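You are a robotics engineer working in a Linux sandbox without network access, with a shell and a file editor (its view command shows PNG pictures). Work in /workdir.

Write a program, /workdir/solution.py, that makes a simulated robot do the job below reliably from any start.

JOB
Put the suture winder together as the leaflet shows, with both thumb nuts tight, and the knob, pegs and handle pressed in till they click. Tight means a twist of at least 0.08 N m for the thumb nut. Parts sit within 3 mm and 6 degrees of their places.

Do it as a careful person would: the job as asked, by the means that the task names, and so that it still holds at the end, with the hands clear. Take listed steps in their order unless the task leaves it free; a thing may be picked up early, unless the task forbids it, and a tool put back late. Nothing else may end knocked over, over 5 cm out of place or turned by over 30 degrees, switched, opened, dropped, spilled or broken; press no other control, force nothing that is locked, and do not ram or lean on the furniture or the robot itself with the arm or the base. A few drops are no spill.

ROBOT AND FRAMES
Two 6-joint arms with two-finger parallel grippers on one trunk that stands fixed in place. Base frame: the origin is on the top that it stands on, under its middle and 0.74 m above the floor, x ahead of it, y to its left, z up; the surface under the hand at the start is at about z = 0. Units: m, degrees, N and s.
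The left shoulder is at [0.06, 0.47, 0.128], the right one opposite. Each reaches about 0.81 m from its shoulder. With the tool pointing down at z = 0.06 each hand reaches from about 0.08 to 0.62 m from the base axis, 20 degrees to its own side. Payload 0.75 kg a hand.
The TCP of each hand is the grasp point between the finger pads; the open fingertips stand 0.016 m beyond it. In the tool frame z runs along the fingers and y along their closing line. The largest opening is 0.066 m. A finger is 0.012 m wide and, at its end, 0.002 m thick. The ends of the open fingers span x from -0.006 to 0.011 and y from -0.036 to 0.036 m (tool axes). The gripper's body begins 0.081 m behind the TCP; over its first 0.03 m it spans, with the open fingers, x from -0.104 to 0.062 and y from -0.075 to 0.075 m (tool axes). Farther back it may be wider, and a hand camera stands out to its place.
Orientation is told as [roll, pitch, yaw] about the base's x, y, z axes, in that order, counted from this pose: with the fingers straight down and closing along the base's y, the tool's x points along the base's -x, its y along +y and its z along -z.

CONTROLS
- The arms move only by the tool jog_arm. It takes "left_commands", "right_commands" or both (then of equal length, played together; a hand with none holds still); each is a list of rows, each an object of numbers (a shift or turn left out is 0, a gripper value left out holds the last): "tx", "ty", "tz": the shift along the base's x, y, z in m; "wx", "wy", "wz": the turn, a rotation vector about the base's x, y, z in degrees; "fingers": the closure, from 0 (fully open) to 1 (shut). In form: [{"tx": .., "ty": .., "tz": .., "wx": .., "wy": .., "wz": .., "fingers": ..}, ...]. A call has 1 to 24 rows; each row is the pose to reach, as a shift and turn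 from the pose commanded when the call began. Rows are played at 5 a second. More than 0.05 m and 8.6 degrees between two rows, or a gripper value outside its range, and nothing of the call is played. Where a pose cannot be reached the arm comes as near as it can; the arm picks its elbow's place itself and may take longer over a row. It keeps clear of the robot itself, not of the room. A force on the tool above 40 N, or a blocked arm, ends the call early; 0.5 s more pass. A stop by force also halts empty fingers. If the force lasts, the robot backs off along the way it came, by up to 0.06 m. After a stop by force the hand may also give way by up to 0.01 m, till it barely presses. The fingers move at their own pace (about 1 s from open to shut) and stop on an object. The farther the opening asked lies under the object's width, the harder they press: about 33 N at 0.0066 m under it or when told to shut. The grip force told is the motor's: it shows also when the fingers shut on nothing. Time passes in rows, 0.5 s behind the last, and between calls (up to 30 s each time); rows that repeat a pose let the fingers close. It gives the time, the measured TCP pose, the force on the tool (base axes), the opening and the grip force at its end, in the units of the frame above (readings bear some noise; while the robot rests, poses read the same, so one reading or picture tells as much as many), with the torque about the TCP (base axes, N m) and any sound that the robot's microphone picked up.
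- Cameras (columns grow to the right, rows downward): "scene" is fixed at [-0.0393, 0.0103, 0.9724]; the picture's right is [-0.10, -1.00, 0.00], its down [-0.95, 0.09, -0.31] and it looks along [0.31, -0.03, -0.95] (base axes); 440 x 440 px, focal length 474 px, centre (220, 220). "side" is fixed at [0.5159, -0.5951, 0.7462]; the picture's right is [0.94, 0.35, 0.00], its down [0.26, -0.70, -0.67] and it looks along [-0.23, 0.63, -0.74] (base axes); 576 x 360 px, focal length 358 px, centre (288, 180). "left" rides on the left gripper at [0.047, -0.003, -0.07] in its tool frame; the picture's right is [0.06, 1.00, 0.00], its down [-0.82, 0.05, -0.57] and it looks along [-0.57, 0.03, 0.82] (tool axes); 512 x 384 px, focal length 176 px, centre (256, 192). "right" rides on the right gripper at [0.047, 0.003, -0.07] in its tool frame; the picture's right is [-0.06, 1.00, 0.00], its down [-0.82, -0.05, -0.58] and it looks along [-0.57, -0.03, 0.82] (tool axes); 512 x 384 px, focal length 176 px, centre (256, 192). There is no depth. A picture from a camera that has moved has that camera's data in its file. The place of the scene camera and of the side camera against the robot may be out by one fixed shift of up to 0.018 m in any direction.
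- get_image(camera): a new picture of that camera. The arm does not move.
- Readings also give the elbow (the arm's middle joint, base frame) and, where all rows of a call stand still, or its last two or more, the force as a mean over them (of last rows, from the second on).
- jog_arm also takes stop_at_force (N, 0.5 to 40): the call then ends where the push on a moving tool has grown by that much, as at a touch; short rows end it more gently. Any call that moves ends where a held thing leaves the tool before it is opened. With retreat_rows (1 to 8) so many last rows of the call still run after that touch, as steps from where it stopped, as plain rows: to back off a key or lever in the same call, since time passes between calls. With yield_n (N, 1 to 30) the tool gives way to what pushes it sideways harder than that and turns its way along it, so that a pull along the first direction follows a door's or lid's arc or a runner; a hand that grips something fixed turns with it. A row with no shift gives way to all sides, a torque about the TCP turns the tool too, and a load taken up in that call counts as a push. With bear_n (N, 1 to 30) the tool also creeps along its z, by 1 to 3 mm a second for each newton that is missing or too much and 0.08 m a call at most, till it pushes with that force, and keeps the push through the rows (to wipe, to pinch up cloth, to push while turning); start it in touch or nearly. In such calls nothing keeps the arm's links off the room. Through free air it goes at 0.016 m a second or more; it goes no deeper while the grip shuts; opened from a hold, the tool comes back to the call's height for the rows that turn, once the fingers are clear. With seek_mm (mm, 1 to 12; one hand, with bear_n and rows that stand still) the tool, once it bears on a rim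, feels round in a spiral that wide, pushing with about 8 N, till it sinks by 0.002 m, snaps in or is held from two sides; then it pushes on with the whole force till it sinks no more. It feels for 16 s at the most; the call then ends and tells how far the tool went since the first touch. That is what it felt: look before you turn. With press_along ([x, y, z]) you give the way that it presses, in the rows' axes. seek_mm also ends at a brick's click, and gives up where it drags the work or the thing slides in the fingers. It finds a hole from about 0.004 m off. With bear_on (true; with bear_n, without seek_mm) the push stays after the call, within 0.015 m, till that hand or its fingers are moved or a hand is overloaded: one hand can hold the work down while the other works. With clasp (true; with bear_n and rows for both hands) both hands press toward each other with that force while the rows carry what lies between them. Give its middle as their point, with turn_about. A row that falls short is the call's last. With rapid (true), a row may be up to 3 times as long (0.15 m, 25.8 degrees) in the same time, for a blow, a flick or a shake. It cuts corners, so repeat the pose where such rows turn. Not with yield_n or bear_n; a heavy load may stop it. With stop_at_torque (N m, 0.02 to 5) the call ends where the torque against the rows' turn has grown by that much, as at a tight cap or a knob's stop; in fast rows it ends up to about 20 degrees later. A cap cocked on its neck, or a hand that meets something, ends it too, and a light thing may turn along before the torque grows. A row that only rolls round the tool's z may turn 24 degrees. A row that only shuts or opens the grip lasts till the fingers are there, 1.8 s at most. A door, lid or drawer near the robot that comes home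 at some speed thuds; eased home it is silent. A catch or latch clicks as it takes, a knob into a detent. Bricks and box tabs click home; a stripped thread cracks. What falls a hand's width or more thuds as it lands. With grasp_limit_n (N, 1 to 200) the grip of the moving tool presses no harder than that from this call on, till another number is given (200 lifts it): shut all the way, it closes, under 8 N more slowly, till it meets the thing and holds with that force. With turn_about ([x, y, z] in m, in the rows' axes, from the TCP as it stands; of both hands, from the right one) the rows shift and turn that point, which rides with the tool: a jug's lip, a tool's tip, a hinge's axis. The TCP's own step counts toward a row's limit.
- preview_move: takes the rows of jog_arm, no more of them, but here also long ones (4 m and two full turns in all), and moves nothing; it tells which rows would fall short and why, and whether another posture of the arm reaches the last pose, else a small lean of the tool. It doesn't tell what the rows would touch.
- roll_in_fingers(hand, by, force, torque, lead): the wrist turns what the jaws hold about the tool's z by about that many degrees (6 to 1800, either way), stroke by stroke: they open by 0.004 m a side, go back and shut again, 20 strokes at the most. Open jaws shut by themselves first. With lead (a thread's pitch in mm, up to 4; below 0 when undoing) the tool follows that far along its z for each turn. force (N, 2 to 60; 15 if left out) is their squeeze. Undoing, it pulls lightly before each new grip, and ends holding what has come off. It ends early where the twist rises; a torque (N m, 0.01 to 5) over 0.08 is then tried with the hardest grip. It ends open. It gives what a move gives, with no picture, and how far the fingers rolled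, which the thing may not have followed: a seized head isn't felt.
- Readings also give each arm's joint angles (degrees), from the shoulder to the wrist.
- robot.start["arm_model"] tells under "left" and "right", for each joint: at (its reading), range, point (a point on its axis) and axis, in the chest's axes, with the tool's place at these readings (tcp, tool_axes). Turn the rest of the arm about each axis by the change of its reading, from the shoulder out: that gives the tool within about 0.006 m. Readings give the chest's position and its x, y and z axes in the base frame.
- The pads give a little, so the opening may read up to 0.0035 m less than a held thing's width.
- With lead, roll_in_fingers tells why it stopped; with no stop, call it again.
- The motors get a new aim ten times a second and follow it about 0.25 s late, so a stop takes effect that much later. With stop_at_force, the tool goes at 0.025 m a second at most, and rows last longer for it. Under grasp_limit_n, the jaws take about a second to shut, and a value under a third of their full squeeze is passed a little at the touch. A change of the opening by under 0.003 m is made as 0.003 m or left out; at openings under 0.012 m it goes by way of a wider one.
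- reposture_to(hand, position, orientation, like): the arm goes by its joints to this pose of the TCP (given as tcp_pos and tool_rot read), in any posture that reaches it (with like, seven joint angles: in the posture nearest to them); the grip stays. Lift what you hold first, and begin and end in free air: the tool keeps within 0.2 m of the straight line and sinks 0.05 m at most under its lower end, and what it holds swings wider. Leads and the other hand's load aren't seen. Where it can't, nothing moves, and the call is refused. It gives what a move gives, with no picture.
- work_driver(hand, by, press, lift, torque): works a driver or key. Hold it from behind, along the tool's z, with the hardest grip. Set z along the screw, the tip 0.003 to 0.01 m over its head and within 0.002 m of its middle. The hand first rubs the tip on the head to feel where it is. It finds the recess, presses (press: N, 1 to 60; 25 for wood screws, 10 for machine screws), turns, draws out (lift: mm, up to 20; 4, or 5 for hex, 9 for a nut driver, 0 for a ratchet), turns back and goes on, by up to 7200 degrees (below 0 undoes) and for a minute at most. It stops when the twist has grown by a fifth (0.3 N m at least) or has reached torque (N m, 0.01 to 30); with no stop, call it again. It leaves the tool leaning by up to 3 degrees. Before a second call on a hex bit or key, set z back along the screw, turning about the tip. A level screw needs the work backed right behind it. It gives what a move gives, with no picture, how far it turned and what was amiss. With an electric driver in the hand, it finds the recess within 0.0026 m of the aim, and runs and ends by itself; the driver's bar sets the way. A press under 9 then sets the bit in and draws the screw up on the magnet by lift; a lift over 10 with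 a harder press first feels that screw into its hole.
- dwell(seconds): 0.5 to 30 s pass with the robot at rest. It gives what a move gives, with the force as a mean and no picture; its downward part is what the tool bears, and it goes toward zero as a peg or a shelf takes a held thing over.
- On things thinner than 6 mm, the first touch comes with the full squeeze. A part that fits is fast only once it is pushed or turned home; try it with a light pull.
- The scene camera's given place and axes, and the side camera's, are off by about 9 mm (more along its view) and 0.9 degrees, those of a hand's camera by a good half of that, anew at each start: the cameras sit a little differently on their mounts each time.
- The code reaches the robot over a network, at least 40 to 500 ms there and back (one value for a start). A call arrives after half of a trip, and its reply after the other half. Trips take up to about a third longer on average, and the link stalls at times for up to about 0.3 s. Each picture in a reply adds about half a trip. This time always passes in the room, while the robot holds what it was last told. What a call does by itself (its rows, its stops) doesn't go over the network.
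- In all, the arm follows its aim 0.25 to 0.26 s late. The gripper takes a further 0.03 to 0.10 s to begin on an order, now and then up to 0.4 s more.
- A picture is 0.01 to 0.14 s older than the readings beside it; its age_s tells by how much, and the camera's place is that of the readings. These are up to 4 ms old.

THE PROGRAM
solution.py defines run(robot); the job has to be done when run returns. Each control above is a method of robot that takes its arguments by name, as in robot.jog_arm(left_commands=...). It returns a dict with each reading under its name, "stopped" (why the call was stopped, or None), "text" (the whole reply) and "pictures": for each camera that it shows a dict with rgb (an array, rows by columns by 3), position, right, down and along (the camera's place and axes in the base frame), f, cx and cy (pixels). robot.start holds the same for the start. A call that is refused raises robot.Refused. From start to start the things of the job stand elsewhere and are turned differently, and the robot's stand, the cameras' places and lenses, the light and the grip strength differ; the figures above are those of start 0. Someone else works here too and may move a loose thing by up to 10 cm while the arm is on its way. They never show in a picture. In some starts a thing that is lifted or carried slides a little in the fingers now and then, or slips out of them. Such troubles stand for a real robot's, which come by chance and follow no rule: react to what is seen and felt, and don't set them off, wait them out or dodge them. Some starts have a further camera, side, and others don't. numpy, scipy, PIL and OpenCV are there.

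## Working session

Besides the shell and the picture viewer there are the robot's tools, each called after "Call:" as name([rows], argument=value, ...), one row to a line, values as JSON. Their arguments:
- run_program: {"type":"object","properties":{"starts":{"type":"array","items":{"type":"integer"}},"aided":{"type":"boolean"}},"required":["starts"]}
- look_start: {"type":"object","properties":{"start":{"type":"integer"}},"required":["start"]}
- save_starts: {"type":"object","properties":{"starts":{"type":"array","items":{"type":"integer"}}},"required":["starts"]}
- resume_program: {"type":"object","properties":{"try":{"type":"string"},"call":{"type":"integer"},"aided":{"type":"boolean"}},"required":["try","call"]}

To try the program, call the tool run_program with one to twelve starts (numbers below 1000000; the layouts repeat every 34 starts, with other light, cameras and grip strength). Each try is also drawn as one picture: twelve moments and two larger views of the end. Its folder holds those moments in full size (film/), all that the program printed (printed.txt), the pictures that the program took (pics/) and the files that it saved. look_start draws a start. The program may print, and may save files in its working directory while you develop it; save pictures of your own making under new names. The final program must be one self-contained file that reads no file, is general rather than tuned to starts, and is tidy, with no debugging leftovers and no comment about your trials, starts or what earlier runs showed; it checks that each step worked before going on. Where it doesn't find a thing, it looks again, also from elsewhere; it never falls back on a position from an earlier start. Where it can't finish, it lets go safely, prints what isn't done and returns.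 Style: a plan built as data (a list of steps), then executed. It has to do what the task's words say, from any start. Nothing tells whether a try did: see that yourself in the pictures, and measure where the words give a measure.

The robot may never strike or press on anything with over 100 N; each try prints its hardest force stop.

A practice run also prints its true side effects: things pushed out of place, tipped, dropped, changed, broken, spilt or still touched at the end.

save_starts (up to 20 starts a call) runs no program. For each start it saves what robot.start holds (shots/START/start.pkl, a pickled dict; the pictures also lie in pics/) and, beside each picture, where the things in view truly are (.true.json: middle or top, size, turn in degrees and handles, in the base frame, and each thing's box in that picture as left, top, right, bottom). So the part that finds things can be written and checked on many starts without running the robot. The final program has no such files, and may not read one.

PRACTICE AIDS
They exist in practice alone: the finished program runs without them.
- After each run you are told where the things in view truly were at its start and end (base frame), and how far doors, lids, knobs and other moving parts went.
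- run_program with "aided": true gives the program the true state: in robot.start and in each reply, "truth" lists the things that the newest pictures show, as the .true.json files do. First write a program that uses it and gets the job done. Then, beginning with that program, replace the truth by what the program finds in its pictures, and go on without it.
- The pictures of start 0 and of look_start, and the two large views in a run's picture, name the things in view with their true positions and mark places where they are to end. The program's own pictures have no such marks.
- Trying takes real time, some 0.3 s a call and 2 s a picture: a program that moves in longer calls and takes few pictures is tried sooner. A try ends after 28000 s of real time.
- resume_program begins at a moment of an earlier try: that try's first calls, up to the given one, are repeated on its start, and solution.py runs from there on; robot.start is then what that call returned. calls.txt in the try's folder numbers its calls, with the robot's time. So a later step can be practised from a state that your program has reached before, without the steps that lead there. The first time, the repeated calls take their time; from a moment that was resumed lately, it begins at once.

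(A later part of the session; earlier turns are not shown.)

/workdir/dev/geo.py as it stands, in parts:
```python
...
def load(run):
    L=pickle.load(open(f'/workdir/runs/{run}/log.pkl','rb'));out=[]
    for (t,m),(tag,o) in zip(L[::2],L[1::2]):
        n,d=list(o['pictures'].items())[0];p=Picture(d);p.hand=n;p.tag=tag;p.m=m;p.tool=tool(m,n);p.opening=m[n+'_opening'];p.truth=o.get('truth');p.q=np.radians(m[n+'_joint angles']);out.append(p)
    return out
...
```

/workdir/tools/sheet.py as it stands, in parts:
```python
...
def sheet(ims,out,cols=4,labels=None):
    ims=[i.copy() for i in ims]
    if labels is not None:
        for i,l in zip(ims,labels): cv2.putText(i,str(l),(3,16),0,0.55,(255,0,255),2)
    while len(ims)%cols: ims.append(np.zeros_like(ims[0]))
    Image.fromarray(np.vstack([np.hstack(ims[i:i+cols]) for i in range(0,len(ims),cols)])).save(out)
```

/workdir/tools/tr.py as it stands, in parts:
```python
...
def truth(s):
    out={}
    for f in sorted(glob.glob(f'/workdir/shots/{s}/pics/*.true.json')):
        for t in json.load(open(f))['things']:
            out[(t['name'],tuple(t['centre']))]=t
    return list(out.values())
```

```bash
cd /workdir; cat src/a_geom.py src/a2_paint.py src/b_shape.py src/c_vision.py
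```

```text
"""Assembles the suture winder with two soft arms, guided by the hand cameras."""
import itertools
from dataclasses import dataclass

import cv2
import numpy as np
from scipy.optimize import least_squares
from scipy.spatial import ConvexHull
from scipy.spatial.transform import Rotation

MM = 1e-3
DEG = np.pi / 180
EX, EY, EZ = np.eye(3)


# ---------------------------------------------------------------- rigid motions

def turn(vector):
    """Rotation matrix of a rotation vector (radians)."""
    return cv2.Rodrigues(np.asarray(vector, float).reshape(3, 1))[0]


def turn_vector(rotation):
    return Rotation.from_matrix(rotation).as_rotvec()


def rx(angle):
    c, s = np.cos(angle), np.sin(angle)
    return np.array([[1, 0, 0], [0, c, -s], [0, s, c]])


def ry(angle):
    c, s = np.cos(angle), np.sin(angle)
    return np.array([[c, 0, s], [0, 1, 0], [-s, 0, c]])


def rz(angle):
    c, s = np.cos(angle), np.sin(angle)
    return np.array([[c, -s, 0], [s, c, 0], [0, 0, 1]])


def pose(position=(0, 0, 0), rotation=None):
    out = np.eye(4)
    out[:3, 3] = position
    if rotation is not None:
        out[:3, :3] = rotation
    return out


def inverse(frame):
    return pose(-frame[:3, :3].T @ frame[:3, 3], frame[:3, :3].T)


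def carry(frame, points):
    return np.asarray(points) @ frame[:3, :3].T + frame[:3, 3]


def nudge(six):
    """Pose of a small shift and turn."""
    return pose(six[:3], turn(six[3:]))


def shifted(frame, shift):
    return pose(frame[:3, 3] + shift, frame[:3, :3])


def norm(vector):
    return float(np.linalg.norm(vector))


def unit(vector):
    return np.asarray(vector, float) / max(norm(vector), 1e-12)


def wrap(angle):
    return (angle + np.pi) % (2 * np.pi) - np.pi


def heading(vector):
    return float(np.arctan2(vector[1], vector[0]))


def angle_between(a, b):
    return float(np.arctan2(norm(np.cross(a, b)), np.dot(a, b)))


def align(a, b):
    """The least rotation that takes direction a to direction b."""
    axis = np.cross(a, b)
    if norm(axis) < 1e-9:
        axis = np.cross(a, EX if abs(a[0]) < 0.9 * norm(a) else EY)
    return turn(unit(axis) * angle_between(a, b))


# ---------------------------------------------------------------- paints

# Mean and spread of (log brightness, log red/green, log blue/green) in the hand cameras.
PAINTS = {
    "any": ((4.9, -0.1, -0.1), (0.5, 0.5, 0.5)),
    "mask": ((3.7, 0.0, 0.0), (0.4, 0.1, 0.1)),
    "finger": ((3.7, 0.0, 0.0), (0.3, 0.1, 0.1)),
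    "table": ((4.95, -0.22, -0.2), (0.35, 0.06, 0.06)),
    "blue": ((4.35, -0.17, 0.38), (0.4, 0.1, 0.14)),
    "navy": ((3.8, -0.25, 0.42), (0.35, 0.14, 0.16)),
    "white": ((5.2, 0.0, -0.04), (0.35, 0.05, 0.06)),
    "red": ((4.2, 1.05, -0.05), (0.4, 0.25, 0.12)),
    "brass": ((4.3, 0.25, -1.0), (0.4, 0.12, 0.3)),
    "yellow": ((4.5, 0.0, -1.2), (0.4, 0.1, 0.4)),
    "wood": ((4.7, 0.3, -0.45), (0.4, 0.1, 0.13)),
    "black": ((3.8, 0.0, 0.02), (0.35, 0.1, 0.1)),
    "hole": ((3.7, 0.1, -0.05), (0.5, 0.25, 0.2)),
    "steel": ((4.8, -0.05, -0.03), (0.5, 0.12, 0.15)),
    "print": ((4.9, -0.05, -0.08), (0.4, 0.12, 0.1)),
}
PAINT = {name: number for number, name in enumerate(PAINTS)}
PAINT_MEAN = np.array([mean for mean, _ in PAINTS.values()])
PAINT_WEIGHT = np.array([np.diag(1 / np.square(spread)) for _, spread in PAINTS.values()])


# ---------------------------------------------------------------- solids and their outlines

LINE, CIRCLE, FLANK = range(3)


def hull(paint, points):
    """Convex solid through points (mm)."""
    return [("hull", paint, np.array(points, float) * MM)]


def box(paint, xs, ys, zs, rounding=0.0):
    corners = []
    for signs in itertools.product((0, 1), repeat=3):
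        corner = np.array([span[s] for span, s in zip((xs, ys, zs), signs)], float)
        inward = rounding * (1 - 2 * np.array(signs))
        ways = np.vstack([np.eye(3), (1 - np.eye(3)) / np.sqrt(2)])
        corners += list(corner + inward * (1 - ways)) if rounding else [corner]
    return hull(paint, corners)


def lathe(paint, profile, at=(0, 0, 0), axis=EZ):
    """Stack of cones through a profile of (radius, height) in mm."""
    at, axis = np.array(at, float), np.array(axis, float)
    return [("cone", paint, ((at + h0 * axis) * MM, axis, (h1 - h0) * MM, r0 * MM, r1 * MM))
            for (r0, h0), (r1, h1) in zip(profile, profile[1:]) if h1 > h0]


def disc(paint, radius, at, axis=EZ):
    """A round patch on a face, such as the mouth of a hole."""
    return lathe(paint, [(radius, 0), (radius, 0.03)], at, axis)


class Shape:
    """A union of convex solids that can be hit by rays and can list the edges a camera may see."""

    def __init__(self, solids):
        planes, starts, hull_paints, cones, cone_paints, edges, extent = [], [], [], [], [], [], []
        for kind, paint, data in solids:
            paint = PAINT[paint]
            if kind == "hull":
                mesh = ConvexHull(data)
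                starts.append(len(planes))
                planes += list(np.unique(mesh.equations.round(7), axis=0))
                hull_paints.append(paint)
                extent += list(data)
                edges += [(LINE, paint, 0, 0, *data[a], *data[b], *EX, *EY) for a, b in self.creases(mesh)]
                continue
            foot, axis, length, r0, r1 = data
            head = foot + axis * length
            across = unit(np.cross(axis, EY if abs(axis[1]) < 0.9 else EX))
            frame = (*across, *np.cross(axis, across))
            cones.append((*foot, *axis, length, r0, (r1 - r0) / length))
            cone_paints.append(paint)
            extent += [end + s * r * np.sqrt(1 - axis.clip(-1, 1) ** 2) for end, r in ((foot, r0), (head, r1))
                       for s in (-1, 1)]
            edges.append((CIRCLE, paint, r1, r1, *head, *head, *frame))
            if length > 0.2 * MM:
                edges.append((CIRCLE, paint, r0, r0, *foot, *foot, *frame))
                edges += [(FLANK + side, paint, r0, r1, *foot, *head, *frame) for side in (0, 1)]
        self.planes, self.starts = np.array(planes, np.float32), starts
        self.cones = np.array(cones)
        self.paints = np.array(hull_paints + cone_paints)
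        edges = np.array(edges)
        self.edges = edges[np.sort(np.unique(edges.round(7), axis=0, return_index=True)[1])]
        self.low, self.high = np.min(extent, 0), np.max(extent, 0)
        self.middle, self.radius = (self.low + self.high) / 2, norm(self.high - self.low) / 2

    @staticmethod
    def creases(mesh):
        found = set()
        for face, corners in enumerate(mesh.simplices):
            for k, other in enumerate(mesh.neighbors[face]):
                if mesh.equations[face, :3] @ mesh.equations[other, :3] < 0.998:
                    found.add(tuple(sorted(np.delete(corners, k))))
        return sorted(found)

    def hit(self, origin, rays):
        """Depth and paint where each ray from origin first meets the shape (depth inf for a miss)."""
        depths = []
        with np.errstate(all="ignore"):
            if self.starts:
                slope = rays.astype(np.float32) @ self.planes[:, :3].T
                cross = -(self.planes[:, :3] @ origin.astype(np.float32) + self.planes[:, 3]) / slope
                enter = np.maximum.reduceat(np.where(slope < 0, cross, 0), self.starts, axis=1)
                leave = np.minimum.reduceat(np.where(slope >= 0, cross, np.inf), self.starts, axis=1)
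                depths.append(np.where((enter < leave) & (enter > 0), enter, np.inf))
            if len(self.cones):
                start, axis = origin - self.cones[:, :3], self.cones[:, 3:6]
                length, r0, taper = self.cones[:, 6:].T
                height, climb = (start * axis).sum(1), rays @ axis.T
                radius, growth = r0 + taper * height, taper * climb
                a = (rays ** 2).sum(1)[:, None] - climb ** 2 - growth ** 2
                b = rays @ start.T - height * climb - radius * growth
                c = (start ** 2).sum(1) - height ** 2 - radius ** 2
                root = np.sqrt(b * b - a * c)
                first, second = (-b - root) / a, (-b + root) / a
                low, high = -height / climb, (length - height) / climb
                enter = np.maximum(np.minimum(low, high), np.where((a > 0) | (growth > 0), first, -np.inf))
                leave = np.minimum(np.maximum(low, high), np.where((a > 0) | (growth < 0), second, np.inf))
                depths.append(np.where((enter < leave) & (enter > 0), enter, np.inf))
        depths = np.hstack(depths)
        nearest = depths.argmin(1)
        return depths[np.arange(len(rays)), nearest], self.paints[nearest]

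    def sample(self, eye, step):
        """Edge number, angle and run of points about `step` radians apart as seen from eye."""
        kind, r0, r1 = self.edges[:, 0], self.edges[:, 2], self.edges[:, 3]
        foot, head, across, beside = np.split(self.edges[:, 4:], 4, axis=1)
        run, to_eye = head - foot, eye - foot
        length = np.linalg.norm(run, axis=1) + 1e-12
        along = (to_eye * run).sum(1) / length
        distance = np.linalg.norm(to_eye - run * (along / length).clip(0, 1)[:, None], axis=1)
        u, v = (to_eye * across).sum(1), (to_eye * beside).sum(1)
        grazing = (r0 + (r1 - r0) / length * along) / (np.hypot(u, v) + 1e-12)
        flank = np.arctan2(v, u) + np.where(kind == FLANK, 1, -1) * np.arccos(grazing.clip(-1, 1))
        count = np.where(kind == CIRCLE, np.maximum(12, 2 * np.pi * r0 / (step * distance)),
                         np.minimum(length / (step * distance) + 0.5, 70)).astype(int)
        count[(kind >= FLANK) & (abs(grazing) >= 1)] = 0
        edge = np.repeat(np.arange(len(count)), count)
        share = (np.arange(len(edge)) - np.repeat(np.cumsum(count) - count, count) + 0.5) / count[edge]
        return edge, np.where(kind[edge] == CIRCLE, 2 * np.pi * share, flank[edge]), share

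    def points(self, edge, angle, share):
        """Places and tangents of sampled edge points."""
        rows = self.edges[edge]
        r0, r1 = rows[:, 2:3], rows[:, 3:4]
        foot, head, across, beside = np.split(rows[:, 4:], 4, axis=1)
        cos, sin, share = np.cos(angle)[:, None], np.sin(angle)[:, None], share[:, None]
        radial = cos * across + sin * beside
        tangent = np.where(rows[:, :1] == CIRCLE, cos * beside - sin * across, head - foot + (r1 - r0) * radial)
        return foot + share * (head - foot) + (r0 + share * (r1 - r0)) * radial, tangent


# ---------------------------------------------------------------- pictures and edges in them

def hue(rgb):
    """Log brightness and two log colour ratios: the ratios hardly change in a shadow."""
    logs = np.log(np.maximum(rgb, 0) + 10.0)
    return np.stack([logs.mean(-1), logs[..., 0] - logs[..., 1], logs[..., 2] - logs[..., 1]], -1)


def misfit(hues, paint):
    """Squared distance, in spreads, of hues from what a paint looks like."""
    off = hues - PAINT_MEAN[paint]
    return np.einsum("...i,...ij,...j->...", off, PAINT_WEIGHT[paint], off)


class Picture:
    def __init__(self, data):
        self.rgb = np.asarray(data["rgb"], np.float32)
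        self.f, self.centre = float(data["f"]), np.array([data["cx"], data["cy"]]) - 0.5
        self.size = np.array(self.rgb.shape[1::-1])
        axes = np.array([data["right"], data["down"], data["along"]]).T
        self.told = pose(data["position"], Rotation.from_matrix(axes).as_matrix())
        self.smooth = cv2.GaussianBlur(self.rgb, (0, 0), 0.6)

    def project(self, points):
        return points[..., :2] / np.maximum(points[..., 2:], 1e-3) * self.f + self.centre

    def rays(self, pixels):
        flat = (np.asarray(pixels, float) - self.centre) / self.f
        return np.concatenate([flat, np.ones_like(flat[..., :1])], -1)

    def inside(self, pixels, margin):
        return ((pixels > margin) & (pixels < self.size - 1 - margin)).all(-1)

    def colours(self, pixels):
        pixels = pixels.astype(np.float32)
        return cv2.remap(self.smooth, pixels[..., 0], pixels[..., 1], cv2.INTER_CUBIC,
                         borderMode=cv2.BORDER_REPLICATE)


def cast(bodies, rays):
    """Depth and paint seen along rays; bodies are (shape, pose in the camera's frame)."""
    depth, paint = np.full(len(rays), np.inf), np.full(len(rays), PAINT["any"])
    lengths = np.linalg.norm(rays, axis=1)
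    for shape, frame in bodies:
        middle = carry(frame, shape.middle)
        near = np.flatnonzero((np.linalg.norm(np.cross(rays, middle), axis=1) < shape.radius * lengths))
        if len(near):
            found, colour = shape.hit(inverse(frame)[:3, 3], rays[near] @ frame[:3, :3])
            first = found < depth[near]
            depth[near[first]], paint[near[first]] = found[first], colour[first]
    return depth, paint


class Outline:
    """Points on a body's visible edges between two paints, with the picture's edges found near each."""

    CLEAR = 1.8

    def __init__(self, picture, shape, frame, bodies, reach, spacing=3.0):
        self.picture = picture
        self.key = shape.sample(inverse(frame)[:3, 3], spacing / picture.f)
        self.points, tangents = shape.points(*self.key)
        seen = carry(frame, self.points)
        self.pixels = picture.project(seen)
        tangents = tangents / np.linalg.norm(tangents, axis=1, keepdims=True)
        run = picture.project(seen + 1e-4 * tangents @ frame[:3, :3].T) - self.pixels
        self.normals = run[:, ::-1] * [1, -1] / (np.linalg.norm(run, axis=1, keepdims=True) + 1e-12)
        self.sides = np.zeros((len(seen), 2), int)
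        self.keep((seen[:, 2] > 0.015) & picture.inside(self.pixels, 4))
        for offset in (0.15, self.CLEAR):
            probes = self.pixels[:, None] + np.array([-offset, offset])[:, None] * self.normals[:, None]
            depth, paint = (a.reshape(-1, 2) for a in cast(bodies, picture.rays(probes).reshape(-1, 3)))
            if offset < 1:
                own = shape.edges[self.key[0], 1:2] == paint
                gap = depth - carry(frame, self.points)[:, 2:]
                self.sides = paint
                self.keep((paint[:, 0] != paint[:, 1]) & (own & (abs(gap) < 3 * MM)).any(1) & (gap > -3 * MM).all(1)
                          & (paint != PAINT["mask"]).all(1))
            else:
                self.keep((paint == self.sides).all(1))
        self.found = self.search(reach) if len(self.points) else np.zeros((0, 3))

    def keep(self, chosen):
        self.key = tuple(part[chosen] for part in self.key)
        self.points, self.pixels = self.points[chosen], self.pixels[chosen]
        self.normals, self.sides = self.normals[chosen], self.sides[chosen]

    def search(self, reach):
        """Offsets along each normal of up to three edges with the right colours on both sides."""
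        steps = np.arange(-np.ceil(reach) - 3, np.ceil(reach) + 3.1, 0.5)
        line = self.pixels[:, None] + steps[:, None] * self.normals[:, None]
        beside = 0.8 * self.normals[:, None, ::-1] * [1, -1]
        profile = sum(self.picture.colours(line + k * beside) for k in (-1, 0, 1)) / 3
        before, after = profile[:, :-8], profile[:, 8:]
        jump = np.linalg.norm(after - before, axis=2)
        slope = np.linalg.norm(profile[:, 5:-3] - profile[:, 3:-5], axis=2)
        first, second = self.sides[:, :1], self.sides[:, 1:]
        a, b = hue(before), hue(after)
        fit = np.maximum(misfit(a, first), misfit(b, second))
        swapped = misfit(a, second) + misfit(b, first) - misfit(a, first) - misfit(b, second)
        good = (fit < 22) & (swapped > 2) & (jump > 0.1 * np.linalg.norm(before + after + 60, axis=2) / 2)
        left, middle, right = slope[:, :-2], slope[:, 1:-1], slope[:, 2:]
        score = np.where((middle > left) & (middle >= right) & good[:, 1:-1] & (middle > 0.2 * jump[:, 1:-1]),
                         middle * np.minimum(swapped[:, 1:-1], 30), 0)
        place = steps[5:-5] + 0.25 * (left - right) / np.minimum(left - 2 * middle + right, -1e-6)
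        best = np.argsort(-score, axis=1)[:, :3]
        score, place = np.take_along_axis(score, best, 1), np.take_along_axis(place, best, 1)
        return np.where(score > 0.3 * score[:, :1] + 1e-9, place, 1e3)

    def offsets(self, frame):
        """How far along its normal each point lies, with the body at frame, from where it was sampled."""
        return ((self.picture.project(carry(frame, self.points)) - self.pixels) * self.normals).sum(1)

    def errors(self, offsets):
        gaps = offsets[:, None] - self.found
        return np.take_along_axis(gaps, abs(gaps).argmin(1)[:, None], 1)[:, 0]
```

```bash
cd /workdir; cat dev/base0.py dev/geo.py; cat tmp/p1.py; cat tools/*.py
```

```text
import numpy as np, pickle, os, time
from scipy.spatial.transform import Rotation as Rot
R0=np.diag([-1.,1,-1])
def rpy(a): return Rot.from_euler('xyz',a,degrees=True).as_matrix()@R0
LOG=[]
class Arm:
    def __init__(s,robot,name):
        s.r=robot;s.n=name;s.last=robot.start
        s.p=np.array(robot.start[name+'_tcp_pos']);s.R=rpy(robot.start[name+'_tool_rot'])
    def go(s,p,R=None,fingers=None,hold=1,step=0.04,astep=7,**kw):
        p=np.array(p,float);R=s.R if R is None else R
        d=p-s.p;w=np.degrees(Rot.from_matrix(R@s.R.T).as_rotvec())
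        n=max(1,int(np.ceil(max(np.linalg.norm(d)/step,np.linalg.norm(w)/astep))))
        if n+hold>24:
            s.go(s.p+d/2,Rot.from_rotvec(np.radians(w/2)).as_matrix()@s.R,fingers,0,step,astep,**kw)
            return s.go(p,R,fingers,hold,step,astep,**kw)
        rows=[]
        for i in list(range(1,n+1))+[n]*hold:
            r=dict(zip(('tx','ty','tz','wx','wy','wz'),map(float,np.r_[d,w]*i/n)))
            if fingers is not None:r['fingers']=fingers
            rows.append(r)
        o=s.r.jog_arm(**{s.n+'_commands':rows},**kw);s.p=p;s.R=R;s.last=o
        print(s.n,'cmd',p.round(4),'got',o[s.n+'_tcp_pos'],o[s.n+'_tool_rot'],'F',o[s.n+'_force'],'op',o[s.n+'_opening'],o['stopped'],list(o['pictures']))
        return o
    def pic(s,cam=None,tag=''):
        o=s.r.get_image(camera=cam or s.n);LOG.append((tag,o));return o
def save():
    pickle.dump(LOG,open('log.pkl','wb'))
def Rz(a): return Rot.from_euler('z',a,degrees=True).as_matrix()
def Ry(a): return Rot.from_euler('y',a,degrees=True).as_matrix()
def Rx(a): return Rot.from_euler('x',a,degrees=True).as_matrix()
UA=np.hypot(.3,.06);FA=.3;WR=.2;OFF=np.degrees(np.arctan2(.06,.3))
def fk(n,q):
    sg=1 if n=='right' else -1
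    q0,q1,_,q3,q4,q5,q6=q
    p=np.array([.06,-.47*sg,.1282]);R=Rz(sg*q0)@Ry(q1)
    p=p+R@[.06,0,.3];R=R@Ry(q3);p=p+R@[0,0,FA]
    R=R@Rz(sg*q4)@Ry(q5)@Rz(sg*q6)
    return p+R@[0,0,WR],R
def ik(n,p,R):
    sg=1 if n=='right' else -1
    w=np.array(p)-R[:,2]*WR-[.06,-.47*sg,.1282]
    h=np.degrees(np.arctan2(w[1],w[0]));r=np.hypot(w[0],w[1]);d=np.linalg.norm(w)
    if d>UA+FA: return None
    a=np.degrees(np.arccos((UA*UA+d*d-FA*FA)/(2*UA*d)));b=np.degrees(np.arccos((UA*UA+FA*FA-d*d)/(2*UA*FA)))
    q1=np.degrees(np.arctan2(r,w[2]))-a-OFF;q3=180-b+OFF
    M=(Rz(h)@Ry(q1+q3)).T@R
    e=Rot.from_matrix(M).as_euler('ZYZ',degrees=True)
    return np.array([sg*h,q1,0,q3,sg*e[0],e[1],sg*e[2]])
# offline geometry fitting
import pickle,sys,time
sys.path.insert(0,'/workdir/tools')
from sheet import *
for f in ('a_geom','a2_paint','b_shape','c_vision'): exec(open(f'/workdir/src/{f}.py').read())
np.set_printoptions(precision=2,suppress=True,linewidth=200)
R0=np.diag([-1.,1,-1])
def tool(o,n): return pose(o[n+'_tcp_pos'],Rotation.from_euler('xyz',o[n+'_tool_rot'],degrees=True).as_matrix()@R0)
def load(run):
    L=pickle.load(open(f'/workdir/runs/{run}/log.pkl','rb'));out=[]
    for (t,m),(tag,o) in zip(L[::2],L[1::2]):
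        n,d=list(o['pictures'].items())[0];p=Picture(d);p.hand=n;p.tag=tag;p.m=m;p.tool=tool(m,n);p.opening=m[n+'_opening'];p.truth=o.get('truth');p.q=np.radians(m[n+'_joint angles']);out.append(p)
    return out
def draw(p,outs,z=3,crop=None,frames=None):
    im=cv2.resize(p.rgb.astype(np.uint8),None,fx=z,fy=z,interpolation=cv2.INTER_CUBIC)
    for k,o in enumerate(outs):
        off=np.zeros(len(o.points)) if frames is None else o.offsets(frames[k])
        e=o.errors(off) if len(off) else []
        for u,n,ee,of in zip(o.pixels,o.normals,e,off):
            u=u+n*of
            c=(0,255,0) if abs(ee)<0.7 else (255,160,0) if abs(ee)<100 else (255,0,255)
            P=lambda u:tuple((((u+.5)*z-.5)*16).astype(int))
            if .7<abs(ee)<100: cv2.line(im,P(u),P(u-n*ee),c,1,cv2.LINE_AA,4)
            cv2.circle(im,P(u),16,c,-1,cv2.LINE_AA,4)
    if crop: im=im[crop[1]*z:crop[3]*z,crop[0]*z:crop[2]*z]
    return im
def bundle(pics,build,par,sig,place,xs,xsig,reaches,verbose=True,spacing=3.0,shared=None):
    """par: dict of shape/global params; build(par)->dict name->Shape; place(pic,par,x)->list of (name,pose in cam frame,use)
    xs: per-picture vectors with prior sigma xsig (mean 0)"""
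    names=[k for k in par if sig.get(k,sig.get('*'))];p0=dict(par);par=dict(par)
    ps=np.array([sig.get(k,sig.get('*')) for k in names])
    for reach in reaches:
        S=build(par);outs=[]
        for p,x in zip(pics,xs):
            pl=place(p,par,x);B=[(S[n],T) for n,T,u in pl]
            outs.append([(k,n,Outline(p,S[n],T,B,reach,spacing)) for k,(n,T,u) in enumerate(pl) if u])
        for sc in (reach*.6,reach*.3,max(.6,reach*.15)):
            S=build(par);Sd=[build({**par,k:par[k]+1e-2}) if not k.startswith('_') else S for k in names]
            H=np.diag(1/ps**2);g=np.array([p0[k]-par[k] for k in names])/ps**2;back=[];allr=[]
            for p,x,O in zip(pics,xs,outs):
                def f(S,par,x):
                    pl=place(p,par,x);r=[]
                    for k,n,o in O:
                        if (id(S[n]),n) not in o.__dict__: o.__dict__[(id(S[n]),n)]=(S[n],S[n].points(*o.key)[0])
                        o.points=o.__dict__[(id(S[n]),n)][1];r.append(o.offsets(pl[k][1]))
                    return r
                r0=f(S,par,x);e=np.concatenate([o.errors(r) for (k,n,o),r in zip(O,r0)]);r0=np.concatenate(r0)
                w=np.concatenate([1/(1+np.bincount(o.key[0])[o.key[0]]/6) if len(o.points) else [] for k,n,o in O])/0.3**2
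                w=w/(1+(e/sc)**2)**2*(abs(e)<100);allr.append(e)
                Jp=np.array([(np.concatenate(f(Sd[i],{**par,k:par[k]+1e-2},x))-r0)/1e-2 for i,k in enumerate(names)]).T.reshape(len(e),-1)
                Jx=np.array([(np.concatenate(f(S,par,x+1e-5*d))-r0)/1e-5 for d in np.eye(len(x))]).T.reshape(len(e),-1)
                f(S,par,x)
                Hx=Jx.T@(w[:,None]*Jx)+np.diag(1/xsig**2);gx=-Jx.T@(w*e)-x/xsig**2;C=Jp.T@(w[:,None]*Jx);Hi=np.linalg.inv(Hx)
                H+=Jp.T@(w[:,None]*Jp)-C@Hi@C.T;g+=-Jp.T@(w*e)-C@Hi@gx;back.append((Hi,gx,C));p.cov=Hi
            d=np.linalg.solve(H,g) if names else np.zeros(0)
            for k,v in zip(names,d): par[k]+=v
            for x,(Hi,gx,C) in zip(xs,back): x+=Hi@(gx-C.T@d)
        e=np.concatenate(allr)
        if verbose: print('reach',reach,'n',len(e),'found',(abs(e)<100).mean().round(2),'in',(abs(e)<.7).mean().round(2),'med',np.median(abs(e[abs(e)<2])).round(3))
    if verbose and names: print(', '.join(f"{k}={par[k]:.2f}±{s:.2f}" for k,s in zip(names,np.sqrt(np.diag(np.linalg.inv(H))))))
    S=build(par)
    for p,x in zip(pics,xs):
        pl=place(p,par,x);B=[(S[n],T) for n,T,u in pl]
        p.outs=[Outline(p,S[n],T,B,3,spacing) for n,T,u in pl if u];p.frames=[T for n,T,u in pl if u]
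    return par
def starts():
    out=[]
    for s in range(34):
        d=pickle.load(open(f'/workdir/shots/{s}/start.pkl','rb'))
        for n in('left','right'):
            p=Picture(d['pictures'][n]);p.hand=n;p.tool=tool(d,n);p.opening=d[n+'_opening'];p.s=s;p.q=np.radians(d[n+'_joint angles']);out.append(p)
    return out
FP=pickle.load(open('/workdir/tmp/fing2.pkl','rb'))
def fingers(c=FP):
    out={}
    for s,n in((1,'f+'),(-1,'f-')):
        L=lambda a,b,z:a+(b-a)*(c['z']-z)/(c['z']+24)
        tip=[(x,s*y,c['z']) for x in(c['a0'],c['a1']) for y in(c['y0'],c['y0']+c['t0'])]
        mid=[(c['b0'],s*c['g'],-24),(c['b1'],s*c['g'],-24),(c['b0'],s*c['t1'],-24),(c['b1'],s*c['t1'],-24)]
        out[n]=Shape(hull('finger',tip+mid)+hull('mask',[(x,s*y,z) for x,y,z in [(-18,3,-22),(c['b1']+.5,3,-22),(c['b1']+.5,21,-22),(-18,21,-22),(-32,6,-58),(-32,24,-58),(28,6,-40),(28,26,-40),(30,6,-70),(30,26,-70)]]))
    return out
FS=fingers()
def mount24(p):
    six=np.array([FP[f'_{p.hand[0]}{k}'] for k in range(6)])*[MM,MM,MM,DEG,DEG,DEG]
    C=inverse(p.tool)@p.told;return pose(C[:3,3]+six[:3],turn(six[3:])@C[:3,:3])
def fing(p): return [(n,inverse(p.C)@pose((0,s*p.opening/2,0)),False) for s,n in((1,'f+'),(-1,'f-'))]
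def cam(p,x): return p.tool@nudge(x)@p.C
exec(open('dev/geo.py').read())
A=load('006_start24')
for p in A: p.C=mount24(p)
TAB=Shape(box('table',(-600,600),(-600,600),(-10,0)))
def run(tags,build,par,sig,objs,name,show,reaches=[25,20,12,8,4,3,2,2],skip=(),xsig=np.array([3*MM]*3+[1*DEG]*3)):
    P=[p for i,p in enumerate(A) if p.tag in tags and i not in skip]
    def place(p,c,x):
        # kinematic error: forearm roll + wrist pitch offsets as found on the base
        T=inverse(cam(p,x+guess(p)))
        return [(n,T@W,True) for n,W in objs(c)]+[('table',T,False)]+fing(p)
    xs=[np.zeros(6) for p in P];B=lambda c:{**FS,'table':TAB,**build(c)}
    bundle(P,B,par,{k:v for k,v in sig.items() if k[0]=='_'},place,xs,xsig*3,reaches[:4],False)
    par=bundle(P,B,par,sig,place,xs,xsig,reaches[3:])
    return [draw(P[i],P[i].outs,3,(156,20,356,220)) for i in show]
def guess(p):
    v=np.array([np.cos(p.q[6]),np.sin(p.q[6])])
    if p.hand=='left': return np.array([0,0,0,1.5*DEG,0,0])*0
    return np.zeros(6)
ims=[]
def wheel(col,holes):
    def build(c):
        s=lathe(col,[(c['R']-c['b'],0),(c['R'],c['b']),(c['R'],c['h']-c['b']),(c['R']-c['b'],c['h']),(c['r'],c['h']),(c['r'],c['H']-c['b2']),(c['r']-c['b2'],c['H'])])+disc('hole',c['bore'],(0,0,c['H']))
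        for k in holes: s+=disc('hole',c['hr'],(k*c['hd'],0,c['h']))
        return {'w':Shape(s)}
    return build
ob=lambda c:[('w',pose((c['_x']*MM,c['_y']*MM,0),rz(c['_a']*DEG)))]
ims+=run(['winding wheel'],wheel('white',(-1,1)),dict(_x=430,_y=-292,_a=-98,R=41,b=1,h=12,r=12,H=28,b2=1,bore=4.2,hr=4,hd=29),{'*':2,'R':0,'H':.3,'_x':5,'_y':5,'_a':5},ob,'ww',(0,1,3,4))
ims+=run(['crank wheel'],wheel('red',(1,)),dict(_x=90,_y=-287,_a=-100,R=36,b=1,h=12,r=12,H=28,b2=1,bore=4.2,hr=4,hd=25),{'*':2,'R':0,'H':.3,'_x':5,'_y':5,'_a':5},ob,'cw',(0,1,3,4))
def cyl(col):
    return lambda c:{'w':Shape(lathe(col,[(c['R']-c['b'],0),(c['R'],c['b']),(c['R'],c['H']-c['b']),(c['R']-c['b'],c['H'])])+disc('hole',c['bore'],(0,0,c['H'])))}
ims+=run(['guide roller'],cyl('white'),dict(_x=187,_y=91,_a=0,R=12,b=.5,H=20,bore=3.3),{'*':2,'R':0,'H':.3,'_x':5,'_y':5,'_a':0},ob,'r',(0,4))
ims+=run(['thumb nut'],cyl('brass'),dict(_x=447,_y=-19,_a=0,R=11,b=.8,H=12,bore=3.3),{'*':2,'R':0,'H':.3,'_x':5,'_y':5,'_a':0},ob,'n',(0,1))
sheet(ims,'tmp/b.png',4)
import pickle,numpy as np,cv2,sys
from PIL import Image
def load(s): return pickle.load(open(f'/workdir/shots/{s}/start.pkl','rb'))
if __name__=='__main__':
    for k in range(3):
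        ims=[]
        for s in range(12*k,12*k+12):
            if s>33: ims.append(np.zeros((440,440,3),np.uint8)); continue
            im=load(s)['pictures']['scene']['rgb'].copy()
            im=cv2.resize(im,(440,440))
            cv2.putText(im,str(s),(5,430),0,1,(255,0,0),2)
            ims.append(im)
        Image.fromarray(np.vstack([np.hstack(ims[i*4:i*4+4]) for i in range(3)])).save(f'tmp/m{k}.png')
import pickle,numpy as np,cv2,sys
from PIL import Image
def sheet(ims,out,cols=4,labels=None):
    ims=[i.copy() for i in ims]
    if labels is not None:
        for i,l in zip(ims,labels): cv2.putText(i,str(l),(3,16),0,0.55,(255,0,255),2)
    while len(ims)%cols: ims.append(np.zeros_like(ims[0]))
    Image.fromarray(np.vstack([np.hstack(ims[i:i+cols]) for i in range(0,len(ims),cols)])).save(out)
import json,glob
def truth(s):
    out={}
    for f in sorted(glob.glob(f'/workdir/shots/{s}/pics/*.true.json')):
        for t in json.load(open(f))['things']:
            out[(t['name'],tuple(t['centre']))]=t
    return list(out.values())
```

```bash
cd /workdir; sed -i "s/{'\*':2,'R':0,/{'*':2,'b':0,'b2':0,'R':0,/g" tmp/p1.py; time python tmp/p1.py; ls start0/pics; cat start0/pics/000_scene.true.json 2>/dev/null | head -50; python - <<'E'
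import sys;sys.path.insert(0,'tools')
from tr import *
for t in truth(0): print(t)
E
```

```text
reach 8 n 829 found 1.0 in 0.98 med 0.159
reach 4 n 828 found 1.0 in 0.99 med 0.135
reach 3 n 825 found 1.0 in 0.99 med 0.134
reach 2 n 828 found 1.0 in 0.99 med 0.132
reach 2 n 825 found 1.0 in 0.99 med 0.134
_x=428.75±1.30, _y=-290.87±1.30, _a=-96.36±0.46, h=12.88±0.21, r=12.86±0.19, H=27.95±0.20, bore=4.08±0.04, hr=3.74±0.03, hd=28.85±0.06
reach 8 n 668 found 0.88 in 0.6 med 0.337
reach 4 n 689 found 0.92 in 0.81 med 0.163
reach 3 n 682 found 0.89 in 0.81 med 0.139
reach 2 n 690 found 0.89 in 0.82 med 0.123
reach 2 n 689 found 0.88 in 0.82 med 0.121
_x=86.21±1.31, _y=-284.75±1.32, _a=-96.65±0.66, h=13.43±0.32, r=12.00±2.00, H=27.96±0.23, bore=4.15±0.07, hr=2.96±0.08, hd=25.93±0.15
reach 8 n 492 found 0.61 in 0.29 med 0.542
reach 4 n 458 found 0.69 in 0.41 med 0.355
reach 3 n 477 found 0.69 in 0.51 med 0.26
reach 2 n 489 found 0.7 in 0.56 med 0.192
reach 2 n 490 found 0.7 in 0.6 med 0.151
_x=189.30±1.16, _y=97.18±1.14, H=20.15±0.22, bore=3.25±0.05
reach 8 n 139 found 1.0 in 0.96 med 0.14
reach 4 n 138 found 1.0 in 0.96 med 0.121
reach 3 n 138 found 1.0 in 0.95 med 0.11
reach 2 n 138 found 1.0 in 0.95 med 0.117
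reach 2 n 138 found 1.0 in 0.95 med 0.113
_x=446.62±1.98, _y=-17.37±1.98, H=11.98±0.15, bore=3.11±0.07
000_left.json
000_left.png
000_right.json
000_right.png
000_scene.json
000_scene.png
000_side.json
000_side.png
{'name': 'winder base', 'centre': [0.284, 0.02, 0.04], 'size': [0.29, 0.165, 0.08], 'yaw': -157.0, 'tilt': 0, 'foot_top_z': [0.0, 0.08], 'box': [234, 144, 344, 205]}
{'name': 'yellow line reel', 'centre': [0.413, 0.284, 0.055], 'size': [0.089, 0.089, 0.021], 'yaw': -42.0, 'tilt': 90, 'foot_top_z': [0.01, 0.099], 'box': [343, 106, 372, 129]}
{'name': 'reel axle', 'centre': [0.32, 0.295, 0.022], 'size': [0.024, 0.024, 0.069], 'yaw': -162.0, 'tilt': 90, 'foot_top_z': [0.01, 0.034], 'box': [325, 110, 333, 126]}
{'name': 'guide roller', 'centre': [0.21, 0.256, 0.01], 'size': [0.024, 0.024, 0.02], 'yaw': 73.0, 'tilt': 0, 'foot_top_z': [0.0, 0.02], 'box': [288, 117, 296, 126]}
{'name': 'winding wheel', 'centre': [0.402, -0.301, 0.014], 'size': [0.082, 0.082, 0.028], 'yaw': -75.0, 'tilt': 0, 'foot_top_z': [0.0, 0.028], 'box': [268, 278, 307, 317]}
{'name': 'crank wheel', 'centre': [0.21, -0.365, 0.014], 'size': [0.072, 0.072, 0.028], 'yaw': -91.0, 'tilt': 0, 'foot_top_z': [0.0, 0.028], 'box': [176, 277, 211, 311]}
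{'name': 'axle knob', 'centre': [0.333, 0.221, 0.022], 'size': [0.024, 0.024, 0.018], 'yaw': -171.0, 'tilt': 90, 'foot_top_z': [0.009, 0.035], 'box': [322, 129, 330, 139]}
{'name': 'thumb nut', 'centre': [0.139, -0.276, 0.006], 'size': [0.022, 0.022, 0.012], 'yaw': 112.0, 'tilt': 0, 'foot_top_z': [0.0, 0.012], 'box': [182, 245, 192, 255]}
{'name': 'thumb nut', 'centre': [0.406, -0.205, 0.006], 'size': [0.022, 0.022, 0.012], 'yaw': 65.0, 'tilt': 0, 'foot_top_z': [0.0, 0.012], 'box': [299, 255, 308, 266]}
{'name': 'winding peg', 'centre': [0.307, -0.191, 0.038], 'size': [0.007, 0.007, 0.062], 'yaw': -93.0, 'tilt': 0, 'foot_top_z': [0.007, 0.069], 'box': [264, 227, 268, 241]}
{'name': 'winding peg', 'centre': [0.304, -0.236, 0.038], 'size': [0.007, 0.007, 0.062], 'yaw': -93.0, 'tilt': 0, 'foot_top_z': [0.007, 0.069], 'box': [255, 242, 259, 257]}
{'name': 'crank handle', 'centre': [0.226, -0.227, 0.008], 'size': [0.016, 0.016, 0.044], 'yaw': 171.0, 'tilt': 90, 'foot_top_z': [-0.001, 0.017], 'box': [223, 235, 237, 252]}
{'name': 'spool rest', 'centre': [0.374, 0.277, 0.017], 'size': [0.17, 0.17, 0.034], 'yaw': -81.0, 'tilt': 0, 'foot_top_z': [0.0, 0.034], 'box': [312, 110, 370, 153]}
{'name': 'peg block', 'centre': [0.304, -0.236, 0.009], 'size': [0.135, 0.04, 0.018], 'yaw': -93.0, 'tilt': 0, 'foot_top_z': [0.0, 0.018], 'box': [236, 230, 277, 287]}
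{'name': 'leaflet', 'centre': [0.631, -0.013, 0.133], 'size': [0.42, 0.193, 0.265], 'yaw': -90.0, 'tilt': 0, 'foot_top_z': [0.0, 0.265], 'box': [357, 95, 478, 317]}
real	0m5.650s
user	0m4.934s
sys	0m0.657s
```

View /workdir/start0/pics/000_side.png

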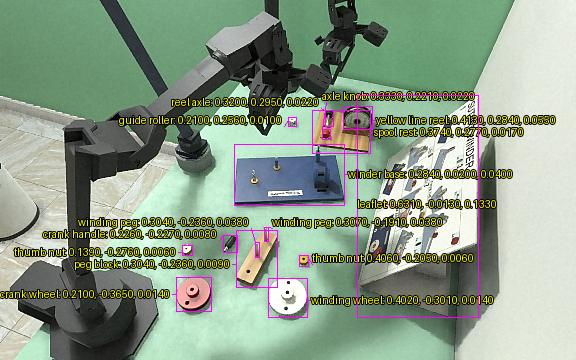

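View /workdir/tmp/b.png

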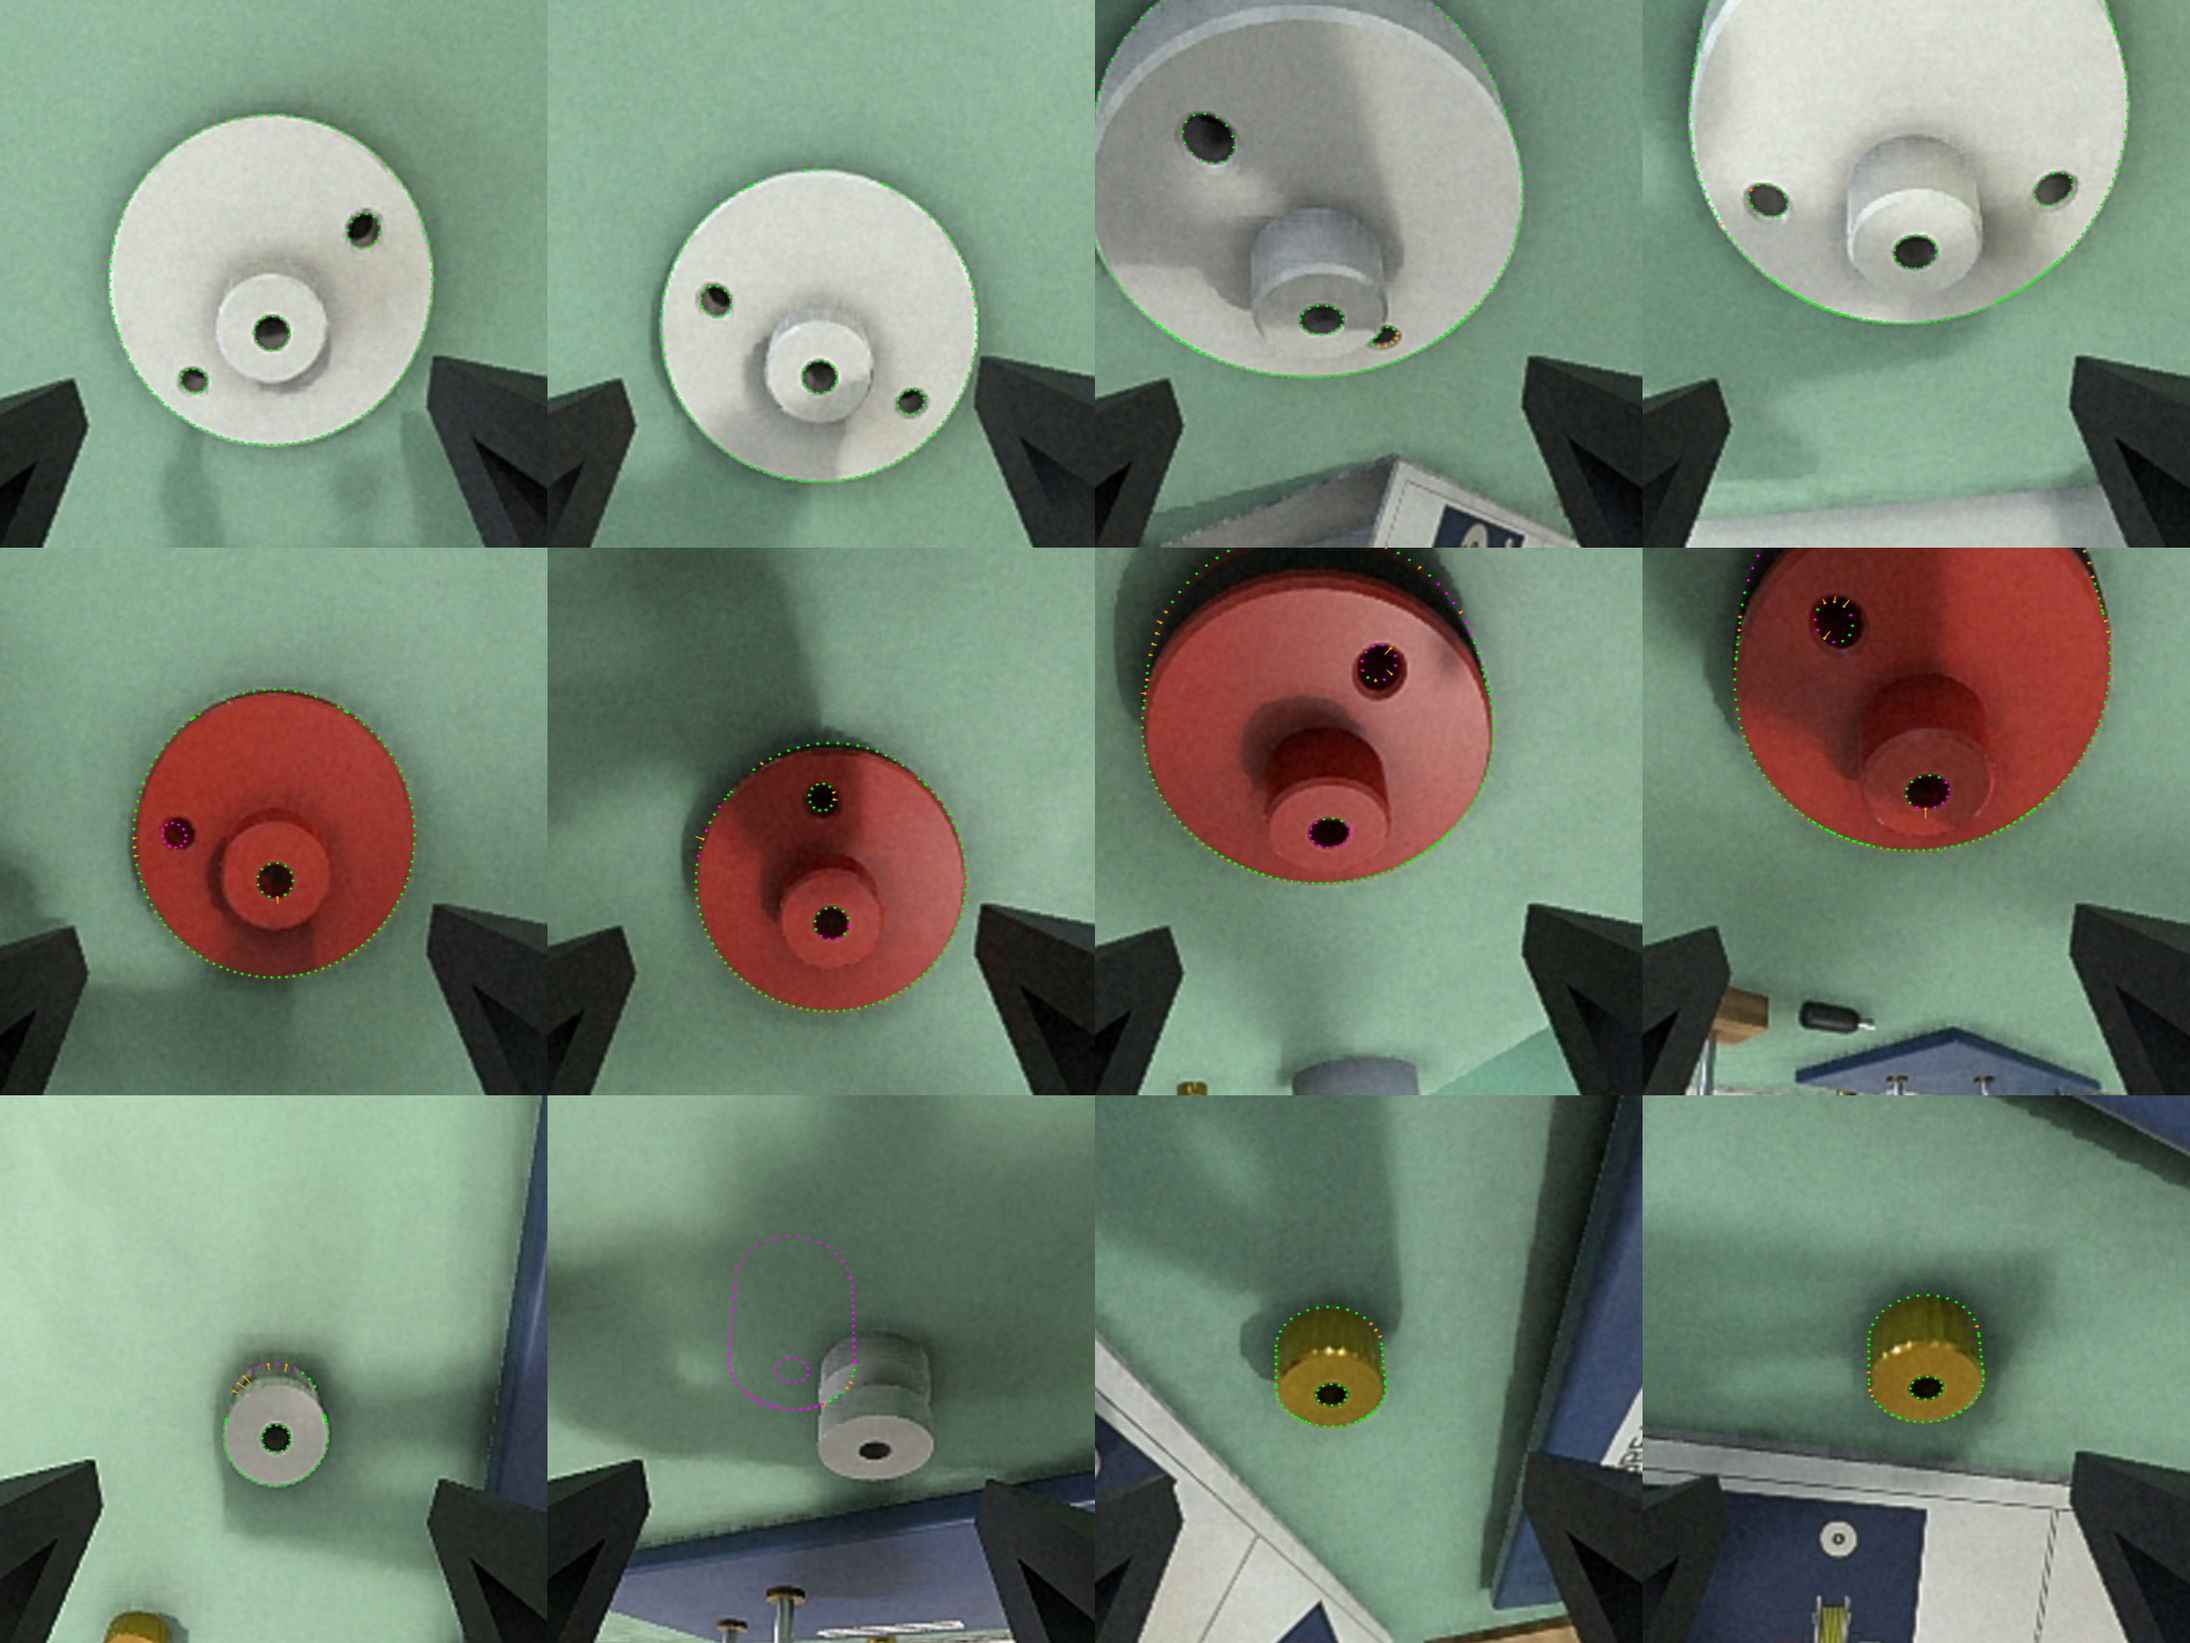

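```bash
cd /workdir; cat > tmp/v.py <<'E'
exec(open('dev/geo.py').read())
A=load('006_start24')
idx=[0,2,3,4,5,6,9,10,11,12,13,16,17,18,19,20]
sheet([cv2.resize(A[i].rgb.astype(np.uint8)[10:250,136:376],None,fx=2,fy=2,interpolation=cv2.INTER_CUBIC) for i in idx],'tmp/a.png',4,idx)
idx=[61,62,63,64,65,66,67,68,69,70,24,26]
sheet([cv2.resize(A[i].rgb.astype(np.uint8)[10:250,136:376],None,fx=2,fy=2,interpolation=cv2.INTER_CUBIC) for i in idx],'tmp/b.png',4,idx)
for t in truth(24) if 0 else []: pass
E
python tmp/v.py; python - <<'E'
import sys;sys.path.insert(0,'tools')
from tr import *
for t in truth(24): print(t['name'],t['centre'],t['yaw'],t['size'],t['foot_top_z'])
E
```

```text
winder base [0.322, 0.03, 0.04] -95.0 [0.29, 0.165, 0.08] [0.0, 0.08]
yellow line reel [0.404, 0.354, 0.055] -36.0 [0.089, 0.089, 0.021] [0.01, 0.099]
reel axle [0.31, 0.355, 0.022] -156.0 [0.024, 0.024, 0.069] [0.01, 0.034]
guide roller [0.187, 0.091, 0.01] 10.0 [0.024, 0.024, 0.02] [0.0, 0.02]
winding wheel [0.43, -0.292, 0.014] -98.0 [0.082, 0.082, 0.028] [0.0, 0.028]
crank wheel [0.09, -0.287, 0.014] -100.0 [0.072, 0.072, 0.028] [0.0, 0.028]
axle knob [0.33, 0.284, 0.022] -165.0 [0.024, 0.024, 0.018] [0.009, 0.035]
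thumb nut [0.447, -0.019, 0.006] -122.0 [0.022, 0.022, 0.012] [0.0, 0.012]
thumb nut [0.124, 0.024, 0.006] 56.0 [0.022, 0.022, 0.012] [0.0, 0.012]
winding peg [0.283, -0.241, 0.038] -90.0 [0.007, 0.007, 0.062] [0.007, 0.069]
winding peg [0.282, -0.286, 0.038] -90.0 [0.007, 0.007, 0.062] [0.007, 0.069]
crank handle [0.251, -0.182, 0.008] 10.0 [0.016, 0.016, 0.044] [-0.001, 0.017]
peg block [0.282, -0.286, 0.009] -90.0 [0.135, 0.04, 0.018] [0.0, 0.018]
leaflet [0.582, 0.035, 0.133] -90.0 [0.42, 0.193, 0.265] [0.0, 0.265]
spool rest [0.365, 0.344, 0.017] -75.0 [0.17, 0.17, 0.034] [0.0, 0.034]
```

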